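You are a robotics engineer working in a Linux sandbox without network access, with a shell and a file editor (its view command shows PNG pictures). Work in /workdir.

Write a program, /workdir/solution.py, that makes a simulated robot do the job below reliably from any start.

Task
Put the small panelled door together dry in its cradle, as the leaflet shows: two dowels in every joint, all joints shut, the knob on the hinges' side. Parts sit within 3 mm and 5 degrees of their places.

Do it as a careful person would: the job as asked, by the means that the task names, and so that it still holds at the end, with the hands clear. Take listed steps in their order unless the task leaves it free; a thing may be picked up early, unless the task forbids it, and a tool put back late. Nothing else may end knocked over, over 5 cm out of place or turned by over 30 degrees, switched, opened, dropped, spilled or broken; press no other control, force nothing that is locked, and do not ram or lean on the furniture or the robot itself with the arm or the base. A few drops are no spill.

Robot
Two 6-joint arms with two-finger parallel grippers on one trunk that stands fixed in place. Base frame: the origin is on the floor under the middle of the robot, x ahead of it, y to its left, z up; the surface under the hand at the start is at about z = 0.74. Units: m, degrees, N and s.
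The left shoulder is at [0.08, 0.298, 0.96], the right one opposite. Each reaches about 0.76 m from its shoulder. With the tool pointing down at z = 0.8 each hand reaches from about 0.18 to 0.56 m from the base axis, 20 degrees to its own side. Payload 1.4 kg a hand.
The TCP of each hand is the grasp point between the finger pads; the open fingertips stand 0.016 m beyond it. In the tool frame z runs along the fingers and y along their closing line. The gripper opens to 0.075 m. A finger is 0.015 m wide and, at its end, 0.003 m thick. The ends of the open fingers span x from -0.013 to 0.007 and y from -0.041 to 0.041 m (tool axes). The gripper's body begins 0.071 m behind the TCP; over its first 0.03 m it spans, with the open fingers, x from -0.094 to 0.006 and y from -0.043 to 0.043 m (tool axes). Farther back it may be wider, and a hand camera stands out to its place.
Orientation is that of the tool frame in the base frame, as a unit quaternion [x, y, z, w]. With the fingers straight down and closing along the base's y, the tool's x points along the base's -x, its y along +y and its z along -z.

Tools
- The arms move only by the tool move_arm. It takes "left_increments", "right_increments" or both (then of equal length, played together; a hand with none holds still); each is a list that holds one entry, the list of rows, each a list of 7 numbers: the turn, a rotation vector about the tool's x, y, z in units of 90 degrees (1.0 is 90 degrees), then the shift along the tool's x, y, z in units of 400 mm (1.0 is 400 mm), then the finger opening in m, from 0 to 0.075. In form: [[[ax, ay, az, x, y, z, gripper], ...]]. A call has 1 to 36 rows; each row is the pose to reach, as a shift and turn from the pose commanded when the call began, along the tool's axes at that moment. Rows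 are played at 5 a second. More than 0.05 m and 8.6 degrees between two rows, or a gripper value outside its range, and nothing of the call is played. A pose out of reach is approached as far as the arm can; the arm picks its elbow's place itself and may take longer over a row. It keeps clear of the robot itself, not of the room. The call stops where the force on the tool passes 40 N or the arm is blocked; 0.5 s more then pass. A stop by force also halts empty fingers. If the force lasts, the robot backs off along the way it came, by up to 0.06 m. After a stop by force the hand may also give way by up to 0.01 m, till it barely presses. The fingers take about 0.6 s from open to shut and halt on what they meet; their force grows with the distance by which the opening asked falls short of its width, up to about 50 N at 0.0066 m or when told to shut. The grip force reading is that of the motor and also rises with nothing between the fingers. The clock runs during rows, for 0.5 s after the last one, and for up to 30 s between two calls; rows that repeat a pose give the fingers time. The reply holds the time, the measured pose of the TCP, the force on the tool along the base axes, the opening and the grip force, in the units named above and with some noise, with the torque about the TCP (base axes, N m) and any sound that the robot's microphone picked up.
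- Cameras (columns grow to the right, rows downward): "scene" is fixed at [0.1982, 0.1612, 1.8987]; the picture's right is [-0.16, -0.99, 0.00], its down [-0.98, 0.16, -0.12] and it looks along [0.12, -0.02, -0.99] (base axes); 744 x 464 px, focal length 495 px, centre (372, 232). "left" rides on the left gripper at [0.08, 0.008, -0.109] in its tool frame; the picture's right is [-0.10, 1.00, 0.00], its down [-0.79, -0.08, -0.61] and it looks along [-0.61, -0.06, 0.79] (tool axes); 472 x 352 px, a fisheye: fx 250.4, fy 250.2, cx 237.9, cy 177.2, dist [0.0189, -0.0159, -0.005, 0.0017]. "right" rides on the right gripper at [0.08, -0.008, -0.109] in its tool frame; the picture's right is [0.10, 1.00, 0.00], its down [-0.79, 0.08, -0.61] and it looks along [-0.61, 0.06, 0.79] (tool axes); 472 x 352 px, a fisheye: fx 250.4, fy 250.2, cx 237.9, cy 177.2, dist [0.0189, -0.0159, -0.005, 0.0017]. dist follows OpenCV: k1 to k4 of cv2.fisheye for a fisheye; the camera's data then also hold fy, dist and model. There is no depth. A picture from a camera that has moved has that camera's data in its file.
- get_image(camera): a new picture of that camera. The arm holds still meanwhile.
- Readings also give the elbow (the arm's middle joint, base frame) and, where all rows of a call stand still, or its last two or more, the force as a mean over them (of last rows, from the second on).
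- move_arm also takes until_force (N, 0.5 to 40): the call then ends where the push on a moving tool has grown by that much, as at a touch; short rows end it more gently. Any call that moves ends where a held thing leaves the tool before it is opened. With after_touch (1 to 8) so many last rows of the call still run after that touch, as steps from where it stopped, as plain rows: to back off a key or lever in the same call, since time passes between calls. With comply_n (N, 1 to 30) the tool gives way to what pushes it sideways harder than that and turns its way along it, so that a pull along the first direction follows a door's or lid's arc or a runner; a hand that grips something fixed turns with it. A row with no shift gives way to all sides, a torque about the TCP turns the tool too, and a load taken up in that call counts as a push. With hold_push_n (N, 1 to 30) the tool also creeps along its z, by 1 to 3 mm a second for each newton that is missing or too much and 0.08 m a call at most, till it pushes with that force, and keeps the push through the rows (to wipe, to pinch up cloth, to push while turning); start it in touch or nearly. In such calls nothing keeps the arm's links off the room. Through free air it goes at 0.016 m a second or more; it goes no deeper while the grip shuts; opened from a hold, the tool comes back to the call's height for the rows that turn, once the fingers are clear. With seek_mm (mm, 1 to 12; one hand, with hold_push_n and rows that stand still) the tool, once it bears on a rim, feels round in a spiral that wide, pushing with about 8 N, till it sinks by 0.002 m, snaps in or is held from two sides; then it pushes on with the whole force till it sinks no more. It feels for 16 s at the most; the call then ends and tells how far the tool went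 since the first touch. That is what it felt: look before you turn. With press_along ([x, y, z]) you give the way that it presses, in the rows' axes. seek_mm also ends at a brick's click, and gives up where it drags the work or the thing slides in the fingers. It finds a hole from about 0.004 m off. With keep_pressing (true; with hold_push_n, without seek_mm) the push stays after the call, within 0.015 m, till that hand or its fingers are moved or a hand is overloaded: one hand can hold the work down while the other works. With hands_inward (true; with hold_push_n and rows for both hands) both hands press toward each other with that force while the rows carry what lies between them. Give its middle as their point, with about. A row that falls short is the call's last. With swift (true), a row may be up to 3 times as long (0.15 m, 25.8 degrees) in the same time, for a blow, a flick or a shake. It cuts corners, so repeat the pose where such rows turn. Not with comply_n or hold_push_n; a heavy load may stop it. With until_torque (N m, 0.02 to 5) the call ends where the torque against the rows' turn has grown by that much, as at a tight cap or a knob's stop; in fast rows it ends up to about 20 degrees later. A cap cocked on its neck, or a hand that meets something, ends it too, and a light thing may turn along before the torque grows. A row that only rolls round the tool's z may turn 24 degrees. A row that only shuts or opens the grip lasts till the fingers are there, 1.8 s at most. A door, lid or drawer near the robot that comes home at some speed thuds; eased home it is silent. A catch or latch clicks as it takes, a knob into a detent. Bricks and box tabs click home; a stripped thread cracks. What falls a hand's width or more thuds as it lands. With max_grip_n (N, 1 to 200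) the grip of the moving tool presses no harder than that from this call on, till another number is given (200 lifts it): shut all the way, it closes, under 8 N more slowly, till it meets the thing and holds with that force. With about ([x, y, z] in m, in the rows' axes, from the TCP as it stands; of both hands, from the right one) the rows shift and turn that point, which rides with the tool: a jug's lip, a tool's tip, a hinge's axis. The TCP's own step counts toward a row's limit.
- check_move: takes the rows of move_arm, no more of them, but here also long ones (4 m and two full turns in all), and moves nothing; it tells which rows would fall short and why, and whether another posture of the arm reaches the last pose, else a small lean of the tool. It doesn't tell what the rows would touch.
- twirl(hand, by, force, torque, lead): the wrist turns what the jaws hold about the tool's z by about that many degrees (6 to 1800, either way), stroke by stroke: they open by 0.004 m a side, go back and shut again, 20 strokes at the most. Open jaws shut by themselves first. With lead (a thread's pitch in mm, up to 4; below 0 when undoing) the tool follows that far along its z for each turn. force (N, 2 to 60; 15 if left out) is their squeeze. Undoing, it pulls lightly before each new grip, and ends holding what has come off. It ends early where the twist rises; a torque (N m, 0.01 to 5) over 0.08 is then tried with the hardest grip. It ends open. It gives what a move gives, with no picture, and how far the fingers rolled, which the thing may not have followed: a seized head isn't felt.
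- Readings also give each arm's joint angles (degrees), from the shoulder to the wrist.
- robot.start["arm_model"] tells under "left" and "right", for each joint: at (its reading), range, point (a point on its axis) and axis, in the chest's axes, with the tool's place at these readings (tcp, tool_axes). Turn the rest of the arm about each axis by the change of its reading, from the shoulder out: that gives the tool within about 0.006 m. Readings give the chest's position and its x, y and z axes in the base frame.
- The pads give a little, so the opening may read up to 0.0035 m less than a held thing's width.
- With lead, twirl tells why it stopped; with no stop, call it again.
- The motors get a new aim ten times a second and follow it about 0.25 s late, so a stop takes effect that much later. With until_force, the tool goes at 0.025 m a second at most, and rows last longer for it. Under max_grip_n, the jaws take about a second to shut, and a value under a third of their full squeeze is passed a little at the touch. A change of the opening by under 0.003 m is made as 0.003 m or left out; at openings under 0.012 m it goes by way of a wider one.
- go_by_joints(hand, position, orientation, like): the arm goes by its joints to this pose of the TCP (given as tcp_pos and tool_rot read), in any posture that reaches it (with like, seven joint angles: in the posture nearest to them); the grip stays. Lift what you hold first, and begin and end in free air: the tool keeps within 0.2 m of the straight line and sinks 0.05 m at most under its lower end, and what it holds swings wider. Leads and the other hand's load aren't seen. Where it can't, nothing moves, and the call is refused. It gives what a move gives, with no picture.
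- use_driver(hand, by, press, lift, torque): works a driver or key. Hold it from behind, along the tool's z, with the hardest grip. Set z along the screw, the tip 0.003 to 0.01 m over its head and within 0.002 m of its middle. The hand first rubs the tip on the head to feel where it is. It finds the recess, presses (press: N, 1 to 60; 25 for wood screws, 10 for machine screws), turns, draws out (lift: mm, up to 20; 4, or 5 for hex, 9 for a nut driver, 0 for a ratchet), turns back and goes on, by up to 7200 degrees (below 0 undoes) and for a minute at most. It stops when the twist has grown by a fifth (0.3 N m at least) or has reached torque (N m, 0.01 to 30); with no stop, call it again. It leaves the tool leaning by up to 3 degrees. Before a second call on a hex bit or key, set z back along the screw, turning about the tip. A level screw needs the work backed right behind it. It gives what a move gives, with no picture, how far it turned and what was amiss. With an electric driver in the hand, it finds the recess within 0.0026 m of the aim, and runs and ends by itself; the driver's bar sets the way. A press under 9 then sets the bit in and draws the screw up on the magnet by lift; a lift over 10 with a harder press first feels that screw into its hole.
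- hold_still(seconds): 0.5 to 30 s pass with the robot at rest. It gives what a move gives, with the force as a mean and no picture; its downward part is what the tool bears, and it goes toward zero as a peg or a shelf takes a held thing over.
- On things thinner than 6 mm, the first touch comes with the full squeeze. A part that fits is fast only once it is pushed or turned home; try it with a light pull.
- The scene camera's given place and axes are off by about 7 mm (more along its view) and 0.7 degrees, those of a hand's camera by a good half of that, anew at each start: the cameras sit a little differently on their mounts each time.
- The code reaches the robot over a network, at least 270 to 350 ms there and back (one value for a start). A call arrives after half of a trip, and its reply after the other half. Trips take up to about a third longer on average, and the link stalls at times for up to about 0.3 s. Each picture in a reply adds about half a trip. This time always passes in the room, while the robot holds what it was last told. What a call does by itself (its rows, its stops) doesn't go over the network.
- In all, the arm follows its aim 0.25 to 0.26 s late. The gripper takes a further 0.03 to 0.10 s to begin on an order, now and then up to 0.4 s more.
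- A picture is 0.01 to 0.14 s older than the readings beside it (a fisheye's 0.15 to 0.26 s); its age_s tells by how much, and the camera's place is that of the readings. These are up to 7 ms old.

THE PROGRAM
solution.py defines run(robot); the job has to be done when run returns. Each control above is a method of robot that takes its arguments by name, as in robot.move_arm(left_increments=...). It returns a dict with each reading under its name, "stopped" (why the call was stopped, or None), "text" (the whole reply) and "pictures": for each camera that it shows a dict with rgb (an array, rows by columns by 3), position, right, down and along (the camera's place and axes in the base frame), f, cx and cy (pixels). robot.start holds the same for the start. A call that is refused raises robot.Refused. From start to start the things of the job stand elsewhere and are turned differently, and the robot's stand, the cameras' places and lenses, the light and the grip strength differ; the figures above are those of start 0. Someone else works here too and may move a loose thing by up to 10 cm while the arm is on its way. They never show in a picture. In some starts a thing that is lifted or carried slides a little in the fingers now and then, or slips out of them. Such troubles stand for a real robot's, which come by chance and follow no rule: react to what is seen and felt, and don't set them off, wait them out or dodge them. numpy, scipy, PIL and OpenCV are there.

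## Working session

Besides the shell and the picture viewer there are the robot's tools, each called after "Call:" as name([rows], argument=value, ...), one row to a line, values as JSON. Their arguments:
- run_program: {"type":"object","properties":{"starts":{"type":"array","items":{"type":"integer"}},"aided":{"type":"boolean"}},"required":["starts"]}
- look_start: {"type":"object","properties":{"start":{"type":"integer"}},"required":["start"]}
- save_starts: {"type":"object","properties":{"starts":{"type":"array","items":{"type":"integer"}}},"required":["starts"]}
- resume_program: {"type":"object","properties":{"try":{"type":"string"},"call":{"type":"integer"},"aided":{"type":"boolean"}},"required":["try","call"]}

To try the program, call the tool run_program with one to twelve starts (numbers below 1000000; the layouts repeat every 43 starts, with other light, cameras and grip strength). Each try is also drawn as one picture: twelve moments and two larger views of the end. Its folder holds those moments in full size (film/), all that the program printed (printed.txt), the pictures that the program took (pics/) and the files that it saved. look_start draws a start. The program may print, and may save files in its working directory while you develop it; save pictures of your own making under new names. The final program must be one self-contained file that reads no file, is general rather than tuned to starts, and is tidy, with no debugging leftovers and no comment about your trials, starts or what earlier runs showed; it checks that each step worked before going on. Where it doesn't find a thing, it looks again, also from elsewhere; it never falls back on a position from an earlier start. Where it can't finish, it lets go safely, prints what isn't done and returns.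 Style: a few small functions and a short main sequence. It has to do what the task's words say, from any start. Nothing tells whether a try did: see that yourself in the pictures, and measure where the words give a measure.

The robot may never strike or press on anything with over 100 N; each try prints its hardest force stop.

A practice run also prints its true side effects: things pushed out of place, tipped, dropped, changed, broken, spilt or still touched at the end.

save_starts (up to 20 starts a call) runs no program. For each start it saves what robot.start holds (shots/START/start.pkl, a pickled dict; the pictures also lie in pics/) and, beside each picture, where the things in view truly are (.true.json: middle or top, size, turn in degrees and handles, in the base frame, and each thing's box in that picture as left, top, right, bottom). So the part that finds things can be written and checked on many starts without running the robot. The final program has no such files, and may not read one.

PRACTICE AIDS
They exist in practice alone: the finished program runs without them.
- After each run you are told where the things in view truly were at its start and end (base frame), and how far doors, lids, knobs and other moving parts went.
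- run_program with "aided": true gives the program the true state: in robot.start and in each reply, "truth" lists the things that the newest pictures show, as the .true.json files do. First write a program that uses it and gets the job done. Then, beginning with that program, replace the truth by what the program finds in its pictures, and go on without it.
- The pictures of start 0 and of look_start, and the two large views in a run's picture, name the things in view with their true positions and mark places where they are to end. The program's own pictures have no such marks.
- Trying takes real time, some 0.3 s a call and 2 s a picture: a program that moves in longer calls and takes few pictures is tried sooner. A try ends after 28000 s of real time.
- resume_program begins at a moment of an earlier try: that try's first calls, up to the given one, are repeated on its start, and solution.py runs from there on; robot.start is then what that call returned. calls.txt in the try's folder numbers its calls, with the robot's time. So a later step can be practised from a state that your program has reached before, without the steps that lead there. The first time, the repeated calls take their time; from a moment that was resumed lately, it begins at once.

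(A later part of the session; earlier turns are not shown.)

```bash
cd /workdir && cat src/e_find.py; cat t11.py t19.py
```

```text
# ---------------------------------------------------------------- finding things

class Space:
    """The cells above the table through which the views don't see its blue, and that no known thing fills."""
    CELL, CORNER, SIZE = 2.5 * MM, np.array([-252.5, -602.5, 5]) * MM, (230, 481, 24)

    def __init__(self, views, known):
        self.views, self.known, self.cells = views, [], np.indices(self.SIZE, np.int16).reshape(3, -1).T
        votes, self.slopes = np.zeros(len(self.cells), np.uint8), lru_cache(None)(View.slopes)
        for view in views:
            votes += self.look_up(view, view.warmth < 0.15)
            self.cells, votes = self.cells[votes < 2], votes[votes < 2]
        for thing in known:
            self.add(thing)

    def at_cells(self, measure):
        """A measure of points, taken at each cell."""
        parts = np.array_split(self.cells, 1 + len(self.cells) // 40000)
        return np.concatenate([measure(part * self.CELL + self.CORNER) for part in parts])

    def look_up(self, view, mask):
        """What a mask over a view holds at each cell."""
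        mask = mask.astype(np.uint8)
        return self.at_cells(lambda points: sample(mask, uv := view.project(points), cv2.INTER_NEAREST) * view.shows(uv))

    def add(self, thing):
        self.known.append(thing)
        self.cells = self.cells[self.at_cells(lambda points: distance(thing.solids(), points) > MM)]

    def guesses(self, kind, rests, least):
        """Of poses with these rotations and heights, those that strange wood fills best and surrounds least."""
        shape, wood = SHAPES[kind], np.zeros(self.SIZE, np.float32)
        votes = sum(self.look_up(view, view.strange_wood(self.known)) for view in self.views)
        wood[tuple(self.cells.T)] = 1 if kind == 'leaflet' else np.minimum(0.2 + votes / 10, 1)
        probes = np.random.default_rng(0).uniform(shape.points.min(0) - 0.01, shape.points.max(0) + 0.01, (20000, 3))
        depth = distance(shape.solids, probes)
        core, halo = probes[(depth < -2 * MM) & (depth > -0.01)], probes[(depth > 4 * MM) & (depth < 9 * MM)]
        rows, small = [], kind == 'dowel'
        for k, (R, z) in enumerate(rests):
            cells = self.cells[self.cells[:, 2] == round(((z if small else 0.012) - self.CORNER[2]) / self.CELL)]
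            cells = (cells if small else cells[~(cells[:, :2] % 2).any(1)]) * (1, 1, 0)
            shares = []
            for points in (core, halo):
                points = points @ R.T + (z - self.CORNER[2]) * UP
                points = points[(points[:, 2] > -2 * MM) & (points[:, 2] < (0.055 if small else 0.018))][:40]
                indices = (np.ravel_multi_index((cells + step).T, self.SIZE, 'clip') for step in np.round(points / self.CELL).astype(int))
                shares.append(sum(wood.flat[index] for index in indices) / len(points))
            fill, places = shares[0] - 0.6 * shares[1], cells * self.CELL + (*self.CORNER[:2], z)
            rows.append(np.c_[fill, np.full(len(cells), k), places][fill > least])
        rows = np.vstack(rows)
        rows = rows[np.argsort(-rows[:, 0])[:60000 if small else 2000]]
        poses = np.array([pose(R) for R, _ in rests])[rows[:, 1].astype(int)]
        poses[:, :3, 3] = rows[:, 2:]
        best = np.flatnonzero(self.borne(poses) | (not small))[:9000]
        match = np.concatenate([self.rate(kind, part, 1 if small else 3) for part in np.array_split(poses[best], 4)])
        return poses[best][np.argsort(-least * rows[best, 0] - match)]

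    def borne(self, poses):
        """Which of these dowels don't stand upright in the air or in a solid thing."""
        feet, borne = poses[:, :3, 3] - 20 * MM * UP, abs(poses[:, 2, 2]) < np.cos(7 * DEG)
        for thing in self.known:
            gap = distance(thing.solids(), feet + 2.5 * MM * UP)
            borne |= (distance(thing.solids(), feet - 2.5 * MM * UP) < 0) & ((gap > 0) | (thing.kind == 'rack'))
        return borne | (feet[:, 2] < 2.5 * MM)

    def rate(self, kind, poses, leeway):
        """How well the upper edges of a shape match the views at each of many poses."""
        edges, small = SHAPES[kind].edges[SHAPES[kind].edges[:, 2] > -12 * MM], kind == 'dowel'
        edges = edges[::1 + len(edges) // 50]
        total, count = 0, 2
        for view in self.views:
            turned = facing(kind, poses, view.eye)
            uv = view.project(carry(turned, edges[:, :3]))
            run = view.project(carry(turned, edges[:, :3] + 1e-4 * edges[:, 3:])) - uv
            match, weight = view.match(uv, run, self.slopes(view, leeway)).mean(1), view.shows(uv).mean(1)
            if small:
                tops = carry(turned, [(0, 0, 17 * MM)])[:, 0]
                weight = view.clear(tops, self.known) * np.minimum(1, (0.3 / length(view.eye - tops)) ** 2)
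                match *= weight * (sample(view.warmth, view.project(tops)) > 0.6)
            total, count = total + match, count + weight
        return total / count

    def best_fit(self, kind, T):
        """A thing fitted to the views from this pose and from the likeliest ones near it, with its support."""
        freedom = spread(3, 3, 3, 8, 8, 8) if kind == 'dowel' else spread(5, 5, 0, 0, 0, 8 if kind.endswith('rail') else 2)
        best, random = (0, Thing(kind, T)), np.random.default_rng(0)
        for _ in range(4):
            thing = Thing(kind, T)
            for reaches in ((4, 3, 3), (3, 2, 1.5)):
                fit = refine(thing, self.views, self.known, freedom, reaches)
            best = max(best, (fit.support * (fit.samples > 80), thing), key=lambda pair: pair[0])
            if not 0.25 < best[0] < 0.68 or not self.plausible(best[1]):
                break
            centre = pose(p=best[1].at)
            near = centre @ twists(0.7 * freedom * random.normal(size=(400, 6))) @ inv(centre) @ best[1].T
            T = near[np.argmax(self.rate(kind, near, 1))]
        return best

    def find(self, kind, rests, total, wood=0.3, support=0.45):
        """Looks for things of a kind until so many are known; returns the new ones."""
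        found, missing = [], total - sum(thing.kind.endswith(kind) for thing in self.known)
        poses = self.guesses(kind, rests, wood) if missing > 0 else []
        for _ in range(missing + 6):
            if len(found) == missing or not len(poses):
                break
            score, thing = self.best_fit(kind, poses[0])
            good = score > support and self.plausible(thing)
            log('   ', kind, thing.at / MM, 'tilt %.0f' % (np.arccos(abs(thing.T[2, 2]).clip(0, 1)) / DEG), round(score, 2), 0, self.rate(kind, thing.T[None], 1)[0], good)  # DEV
            if good:
                found.append(thing)
                self.add(thing)
                poses = poses[distance(thing.solids(), poses[:, :3, 3]) > 4.5 * MM]
            else:
                poses = poses[length(poses[:, :3, 3] - poses[0, :3, 3]) > 7 * MM]
        return found

    def plausible(self, thing):
        body = 0.8 * thing.points() + 0.2 * thing.at
        depth = min(np.percentile(distance(t.solids(), body), 50 if t.kind == 'rack' else 10) for t in self.known)
        return min(depth, body[:, 2].min() + MM) > 0 and (thing.kind != 'dowel' or self.borne(thing.T[None]) & (self.rate('dowel', thing.T[None], 1) > 0.16))


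def refine(thing, views, others, sigma, reaches=(4, 3, 2, 1.5)):
    """Moves a thing to where the views show it, by about sigma in the bench's axes."""
    fit = align([thing], views, others, sigma, pose(p=thing.at), reaches)
    thing.T = fit.move @ thing.T
    return fit


def resting(kind, yaws, R=np.eye(3)):
    """Rotations and heights of a shape that rests on the table."""
    return [(rz(yaw * DEG) @ R, -(SHAPES[kind].points @ R[2]).min()) for yaw in yaws]


HALF_TURN = pose(rz(np.pi))
UPRIGHT_DOWELS = [(np.eye(3), z * MM) for z in (20, 26, 30, 42)]
FALLEN_DOWELS = resting('dowel', range(0, 180, 15), ry(90 * DEG)) + [
    (rz(yaw * DEG) @ ry(tilt * DEG), z * MM) for tilt, heights in ((70, (12, 20, 28)), (50, (15, 22, 30)), (25, (20, 28)))
    for z in heights for yaw in range(0, 360, 20)]
FALLEN_RAILS = resting('rail', range(0, 180, 6), ry(90 * DEG)) + resting('rail', range(0, 180, 6), rx(90 * DEG))


def groove_shade(rail, side, shift, views, others):
    """How much darker than beside it a rail is where it may have a groove, if that lies aside by a shift in mm."""
    spots = np.array([(shift, side * 22, z) for z in (-55, 55)] + [(shift, side * 25, z) for z in (-20, 10, 40)]) * MM
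    normals = np.array([-UP, UP] + [(0, side, 0)] * 3) @ rail.T[:3, :3].T
    rows = [carry(rail.T, spots + (x * MM, 0, 0)) for x in (-7, 0, 7)]
    shade, count = 0, 1e-9
    for view in views:
        sight = view.eye - rows[1]
        weight = (normals * sight).sum(1).clip(0) ** 2 / length(sight) ** 6
        weight *= np.all([view.clear(row, [t for t in others if t is not rail]) for row in rows], axis=0)
        one, middle, other = (sample(view.tones, view.project(row))[:, 0] for row in rows)
        shade, count = shade + weight @ (1 - middle / np.minimum(one, other)).clip(-0.2), count + weight.sum()
    return shade / count


def note_grooves(rail, views, others):
    """Notes for both narrow sides of a rail the darkest groove that has been seen there."""
    shades = [max(groove_shade(rail, side, shift, views, others) for shift in (-2.5, 0, 2.5)) for side in (1, -1)]
    log('    grooves', np.array(shades))  # DEV
    rail.shades = np.maximum(rail.shades, shades)


def name_rails(rails, door):
    """The rail whose sides are most alike is the middle one; the others are turned to have the groove along their y."""
    middle = max(rails, key=lambda rail: min(rail.shades) - max(rail.shades) / 2, default=None)
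    for rail in rails:
        rail.kind = 'middle rail' if rail is middle and RAILS[1] not in door else 'end rail'
        if rail.kind == 'end rail' and rail.shades[1] > rail.shades[0]:
            rail.T, rail.shades = rail.T @ HALF_TURN, rail.shades[::-1]


def square_up(dowel):
    """Turns a dowel about its axis so that its y is level; one that about stands or lies is taken to do so."""
    axis = dowel.T[:3, 2] * np.copysign(1, dowel.T[2, 2])
    tilt = np.arccos(min(axis[2], 1))
    tilt = 0 if tilt < 7 * DEG else 90 * DEG if tilt > 83 * DEG else tilt
    lying = tilt == 90 * DEG and dowel.at[2] < 8 * MM
    dowel.T = pose(rz(np.arctan2(axis[1], axis[0])) @ ry(tilt), (*dowel.at[:2], 5 * MM if lying else dowel.at[2]))


def take_stock(views, door, earlier):
    """The loose things that the views show. Those known from earlier are first sought where they were."""
    space = Space(views, door)
    for thing in earlier:
        support, found = space.best_fit(thing.kind, thing.T)
        thing = replace(thing, T=found.T)
        gone = sum(view.misses(thing, space.known) for view in views) > 1
        log('    earlier', thing.kind, thing.at / MM, round(support, 2), gone)  # DEV
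        if support > 0.35 and not gone and space.plausible(thing):
            space.add(thing)
    space.find('leaflet', resting('leaflet', range(-20, 21, 2)), 1)
    space.find('rack', resting('rack', range(0, 180, 3)), 1)
    for stile in space.find('knob stile', resting('knob stile', range(0, 360, 2)), 1):
        knobs = [carry(stile.T, [(side * 27 * MM, y * MM, 0) for y in (-5, 0, 5)]) for side in (-1, 1)]
        seen = [sum((sample(view.warmth, view.project(knob)) > 0.15) | ~view.clear(knob, []) for view in views) for knob in knobs]
        log('    knob', seen)  # DEV
        if seen[1].sum() > seen[0].sum():
            stile.T = stile.T @ HALF_TURN
    space.find('stand', resting('stand', range(0, 180, 3)), 1)
    for stand, side in product([t for t in space.known if t.kind == 'stand'], (-1, 1)):
        panel = Thing('panel', stand.T @ pose(p=(0, side * 60 * MM, 52 * MM)))
        fit = refine(panel, views, space.known, spread(2, 2, 0.3, 1, 1, 1))
        log('    panel', round(fit.support, 2), fit.samples)  # DEV
        if fit.support > 0.35 and all(length(panel.at - t.at) > 20 * MM for t in space.known):
            space.add(panel)
    space.find('rail', resting('rail', range(0, 180, 10)), 3)
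    space.find('rail', FALLEN_RAILS, 3)
    for rests, wood, support in ((UPRIGHT_DOWELS, 0.05, 0.55), (FALLEN_DOWELS, 0.45, 0.33), (UPRIGHT_DOWELS, 0.3, 0.55)):
        space.find('dowel', rests, 12, wood, support)
    loose = space.known[len(door):]
    for thing in loose:
        if thing.family == 'rail':
            note_grooves(thing, views, space.known)
        elif thing.kind == 'dowel':
            square_up(thing)
    name_rails([thing for thing in loose if thing.family == 'rail'], door)
    return loose


def seen_in_door(part, views, things):
    """A part of the door as the views show it: as it should be if they hardly show it, None if it is gone."""
    seen, pivot = Thing(part.kind, part.T), pose(p=part.at)
    others = [seen if t is part else t for t in things]
    view = max(views, key=lambda view: len(view.open_edges(seen, others)))
    edges = view.open_edges(seen, others)
    if len(edges) < 12:
        return seen
    rise, tilt = {'panel': (15, 0.2), 'stile': (10, 2)}.get(part.family, (5, 0.2))
    move = search(view, edges, pivot, np.diag(spread(0, 0, rise, tilt, 0, 0))[2:4])
    sigma = spread(0.5, 0.5, 10, tilt, 0.2, 0.3)
    fit = max((align([seen], views, others, sigma, pivot, move=move) for move in (np.eye(4), move)),
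              key=lambda fit: fit.support - 0.1 * (abs(fit.move[2, 3]) > 2 * MM))
    seen.T = fit.move @ seen.T
    log('  seen', part.kind, part.at[1:] / MM, round(move[2, 3] / MM, 1), offset(part.T, seen.T) / UNIT, round(fit.support, 2), fit.samples)  # DEV
    return seen if fit.support > 0.2 else None
# dry run of the planner and the routes on the true layouts
from t9 import *
import lib
def log(*a): pass
lib.log=log
def dry(st):
    bench=pose(p=(*B[st][:2,3],.74)); H=hands_for(st,bench); T=things_for(st,bench); t0=time.time()
    ks=[k for k in T if k.kind=='knob stile'][0]
    if (ks.T[0,0]>0)==(st in (3,5,11,12,14,30,37,39)): ks.T=ks.T@HALF_TURN
    ks.T[:3,3]+=ks.T[:3,0]*0.011
    for k in T:
        if k.kind=='dowel': square_up(k)
    job=Job.__new__(Job); job.hands=H; job.door=list(CRADLE); job.loose=[k for k in T if k.kind!='hinge stile']; job.busy=None
    job.steps=[LOWER_DOWELS,RAILS,PANELS,UPPER_DOWELS,[in_door('knob stile',0,177.5)]]
    for h in H:
        h.q=h.aim=h.parked()
        def travel(w,step=0,h=h):
            if len(w): h.q=h.aim=w[-1]
        h.travel=travel
    out=[]
    for goals in map(list,job.steps):
        o=[]
        for n in range(14):
            goals=[g for g in goals if g not in job.door]
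            if not goals: break
            while goals and sum(t.family==goals[0].family for t in job.loose)<len(goals): job.door.append(goals.pop(len(goals)//2))
            if not goals: break
            try:
                m=next_move(H,job.things,job.loose,goals); h=m.hand; tag='%s%s%.0f'%('' if m.goal in goals else '~'+m.thing.kind[0],h.side[0].upper(),m.cost)
                o.append(tag)
                if m.thing.kind in('panel','knob stile'): o[-1]+='(%s)'%desc(m)[6:].replace(' ','')
                h.gap=h.opening=0.03
                job.go(h,shifted(m.start,(m.thing.points()[:,2].max()+.018-h.lowest(m.start))*UP),opening=m.grip.width+m.grip.slack+.01)
                h.q=h.near(m.start); h.gap=m.grip.width; h.opening=0; job.loose.remove(m.thing); h.load=Thing(m.thing.kind,inv(m.start)@m.thing.T@m.grip.tipping)
                home=job.seated(m); h.tip=carry(inv(home),m.goal.foot())
                job.go(h,shifted(home,(WAY_IN[m.goal.family]+.025)*UP))
                h.q=h.near(home); h.load=None; h.tip=np.zeros(3); h.gap=h.opening=m.grip.width+.008
                (job.door if m.goal in goals else job.loose).append(m.goal)
            except Trouble as e:
                o.append('!!'+str(e)+str([(t.at/MM).round().tolist() for t in job.loose if t.family==goals[0].family])+str([round(g.at[1]*1000) for g in goals])); job.door+=goals
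                for h in H: h.load=None; h.tip=np.zeros(3); h.q=h.parked()
        out.append(' '.join(o))
    print('%2d %.2f %5.2f'%(st,*bench[:2,3]),' | '.join(out),'%.0fs'%(time.time()-t0),flush=True)
for st in map(int,sys.argv[1:]): dry(st)
from t9 import *
def setup(st):
    bench=pose(p=(*B[st][:2,3],.74)); H=hands_for(st,bench); T=things_for(st,bench)
    ks=[k for k in T if k.kind=='knob stile'][0]
    if (ks.T[0,0]>0)==(st in (3,5,11,12,14,30,37,39)): ks.T=ks.T@HALF_TURN
    ks.T[:3,3]+=ks.T[:3,0]*0.011
    return H,[k for k in T if k.kind!='hinge stile'],[*CRADLE,Thing('trunk',inv(bench))],bench
def gd(g): G=g.T; return 'y%d p%d z%d'%(np.arctan2(-G[0,1],G[1,1])/DEG,np.arcsin(G[2,0]*-1)/DEG,G[2,3]/MM)+' %d'%(G[1,3]/MM)
def show(P,t,fn):
    for h in P.hands:
        c=sorted(((fn(h,t,g)[0]+g.cost,gd(g)) for g in GRIPS[t.family]))
        print('   ',h.side[0],[(round(float(a),1),b) for a,b in c if a<1e9][:9])
if __name__=='__main__':
  for st in (3,26,32):
    H,T,F,b=setup(st); pp=[k for k in T if k.kind=='panel']; P=Planner(H,F+RAILS+pp)
    for k in pp: print(st,'panel',carry(b,k.at),'yaw %.0f'%(np.arctan2(k.T[1,0],k.T[0,0])/DEG)); show(P,k,P.take)
    for k in PANELS: print(st,'goal',k.at); show(P,k,P.put)
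```

```bash
cd /workdir && cat L; cat tab.py | head -60; grep -n "MOVE @998" -A60 runs/041_start34/log.txt | grep -v "route\|truth new" | cut -c1-170 | head -70
```

```text
#!/bin/sh
grep -v -e "^    ~" -e '^    [a-z]' -e '^      steer' -e '^  sight' -e '^  File' -e '~~' -e '^^^^' /workdir/runs/$1/log.txt | cut -c1-170
import sys,re,glob
run=sys.argv[1]; kind=sys.argv[2] if len(sys.argv)>2 else ''
for d in sorted(glob.glob(f'runs/{run}*'),key=lambda s:int(s.split('start')[1])):
    txt=open(d+'/log.txt').read(); print('##',d.split('_')[1])
    for blk in re.split(r'\n(?=(?:AGAIN )?MOVE)',txt)[1:]:
        L=blk.split('\n'); h=L[0]
        if kind not in h: continue
        end=[i for i,l in enumerate(L) if l.startswith(('== check','TROUBLE'))]; L=L[:end[0]+1] if end else L
        m=re.search(r'@(\d+) (\w)\w+ ([a-z ]+) \[(.*?)\] yaw (\S+) pitch (\S+) -> (table )?\[(.*?)\] yaw (\S+) pitch (\S+) cost (\S+)',h)
        pr=[re.search(r'press (\d+) \d+ \[(.*?)\]',l) for l in L if l.startswith('  press')]
        pr=' '.join('%s:%.0f'%(p[1],float(p[2].split()[2])) for p in pr)
        seats=sum(l.startswith('  seat') for l in L)//2; st=sum('!!' in l for l in L)
        g=[round(float(x)) for x in m[8].split()]
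        bad=seats>1 or 'TROUBLE' in L[-1] or st
        if bad or '-a' in sys.argv: print(' ',m[1],m[2].upper(),m[3][:8],'T' if m[7] else '',g[1:],'y%s p%s'%(m[9],m[10]),'n%d s%d'%(seats,st),pr[:95],L[-1][8:50] if 'TROUBLE' in L[-1] else '')
        else: print('  .p%s%s'%(m[10],'T' if m[7] else 'U' if g[2]>150 else ''),end='')
    print()
1243:MOVE @998 right dowel [ 101.9 -494.5   25.2] yaw -39 pitch 42 -> [   0. -136.  155.] yaw 30 pitch 20 cost 3.8
1246-  hover [-2.9  1.8 -0.2  0.1 -0.6  0.2] 0.78 48
1247-      steer 31.681930705415326 [ 0.9 -0.6  0.2] [-0.1  0.2 -0.6  0.7 -0.1 -0.2]
1248-      steer 25.681930705415326 [-0.8 -0.2 -1.4] [-0.   0.2 -0.2  0.3 -0.  -0. ]
1249-      steer 16.840965352707663 [-0.6  0.2 -0.3] [ 0.  -0.1  0.6 -0.8 -0.1 -0. ]
1250-      steer 8.0 [-2.3 -0.4 -1.2] [-0.1 -0.   0.3  0.1  0.1  0.1]
1251-      steer 4 [ 0.5 -0.2  1.5] [-0.  -0.2  0.1 -0.1  0.   0.1]
1252-      steer 1.5 [-1.1 -0.2 -0.5] [-0.1 -0.   0.1  0.2  0.1  0.1]
1253-      steer 0 [-0.6  0.5 -0.3] [ 0.   0.  -0.2  0.5  0.1  0.1]
1254-  shut 8.3 [ 1.3  0.1  0.7  0.  -0.4 -0. ]
1255-  load [ 0.1 -0.2  0.3 -0.   0.  -0. ] 0.52 29
1257-  load [ 0.   0.1  0.5 -0.   0.2  0. ] 0.61 28
1259-  locate [ 1.  -0.2 -0.8  0.1  0.1 -0. ] 0.69 1048
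1260-  load [-0. -0.  0. -0.  0. -0.] 0.62 28
1261-  seat [-0.1 -0.1 -0. ] 0.72 159
1262-      steer 19 [ 1.1 -1.5 -5.3] [-0.1  0.8 -0.  -0.  -0.1  0.3]
1263-      steer 14 [ 1.1 -1.6 -1.7] [-0.1  0.7 -0.7  0.6 -0.2  0.2]
1264-      steer 10 [ 0.  -0.6 -2. ] [-0.1  0.3 -0.   0.   0.2  0.1]
1265-      steer 7 [ 0.2 -0.1  0.4] [-0.1  0.2 -0.5  0.4  0.1  0.1]
1266-  locate [ 0.9 -0.5 -0.6  0.   0.1  0. ] 0.64 1040
1267-  load [ 0. -0.  0. -0.  0. -0.] 0.57 28
1268-  seat [-0.1 -0.  -0. ] 0.53 149
1269-      steer 5 [-0.5  0.8 -0.6] [ 0.1  0.1 -0.1  0.  -0.1 -0.1]
1270-      steer 3.5 [-0.5  0.5  0.6] [ 0.1 -0.2  0.1 -0.1 -0.1 -0.1]
1271-      steer 2 [-0.6  0.8  2.2] [ 0.1 -0.3  0.1 -0.  -0.  -0.1]
1272-      steer 0.5 [-0.4  0.7  3.6] [ 0.1 -0.3 -0.3  0.3 -0.  -0.1]
1273-      steer -1.5 [-0.2  0.5  5.2] [ 0.1 -0.7 -0.1  0.2 -0.  -0. ]
1274-      steer -4 [1.4 0.7 7.4] [-0.1 -0.8 -0.4  0.2 -0.   0.1]
1275-  press 7 0 [ 0.8  1.8 24.1] [ 0.5 -0.1  0. ] [-1.9 -1.6  6.1]
1276-  press 13 12 [-0.2  2.1  8.8] [-0.2  1.2 -1. ] [0.7 0.8 7.5]
1277-  press 16 12 [ 5.4  6.2 -0.3] [ 0.9 -0.2 -0.7] [ 1.5  1.2 10.6]
1278-  press 19 12 [10.7  9.8 -5. ] [ 1.7 -1.5 -0.4] [ 1.6  1.3 15.2]
1279-  trouble in a move: the dowel has strayed from its place
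1280-TROUBLE the dowel has strayed from its place @ 1034
1284-  sight [0.5 0.2 0.3 0.1 0.1 0.2] 0.71 220
1286-  sight [0.4 0.5 0.5 0.1 0.1 0.1] 0.75 209
1288-  sight [0.4 0.4 0.4 0.1 0.1 0.1] 0.69 256
1290-  sight [0.5 0.4 0.4 0.1 0.1 0.1] 0.87 218
1292-  sight [0.5 0.2 0.3 0.1 0.1 0.2] 0.8 240
1294-  sight [0.5 0.3 0.4 0.1 0.1 0.2] 0.73 355
1296-  sight [0.5 0.5 0.4 0.1 0.1 0.1] 0.9 106
1298-  sight [0.5 0.3 0.4 0.1 0.1 0.2] 0.79 222
1300-  sight [0.5 0.4 0.4 0.1 0.1 0.1] 0.95 95
1302-  sight [0.5 0.3 0.4 0.1 0.1 0.2] 0.93 54
```

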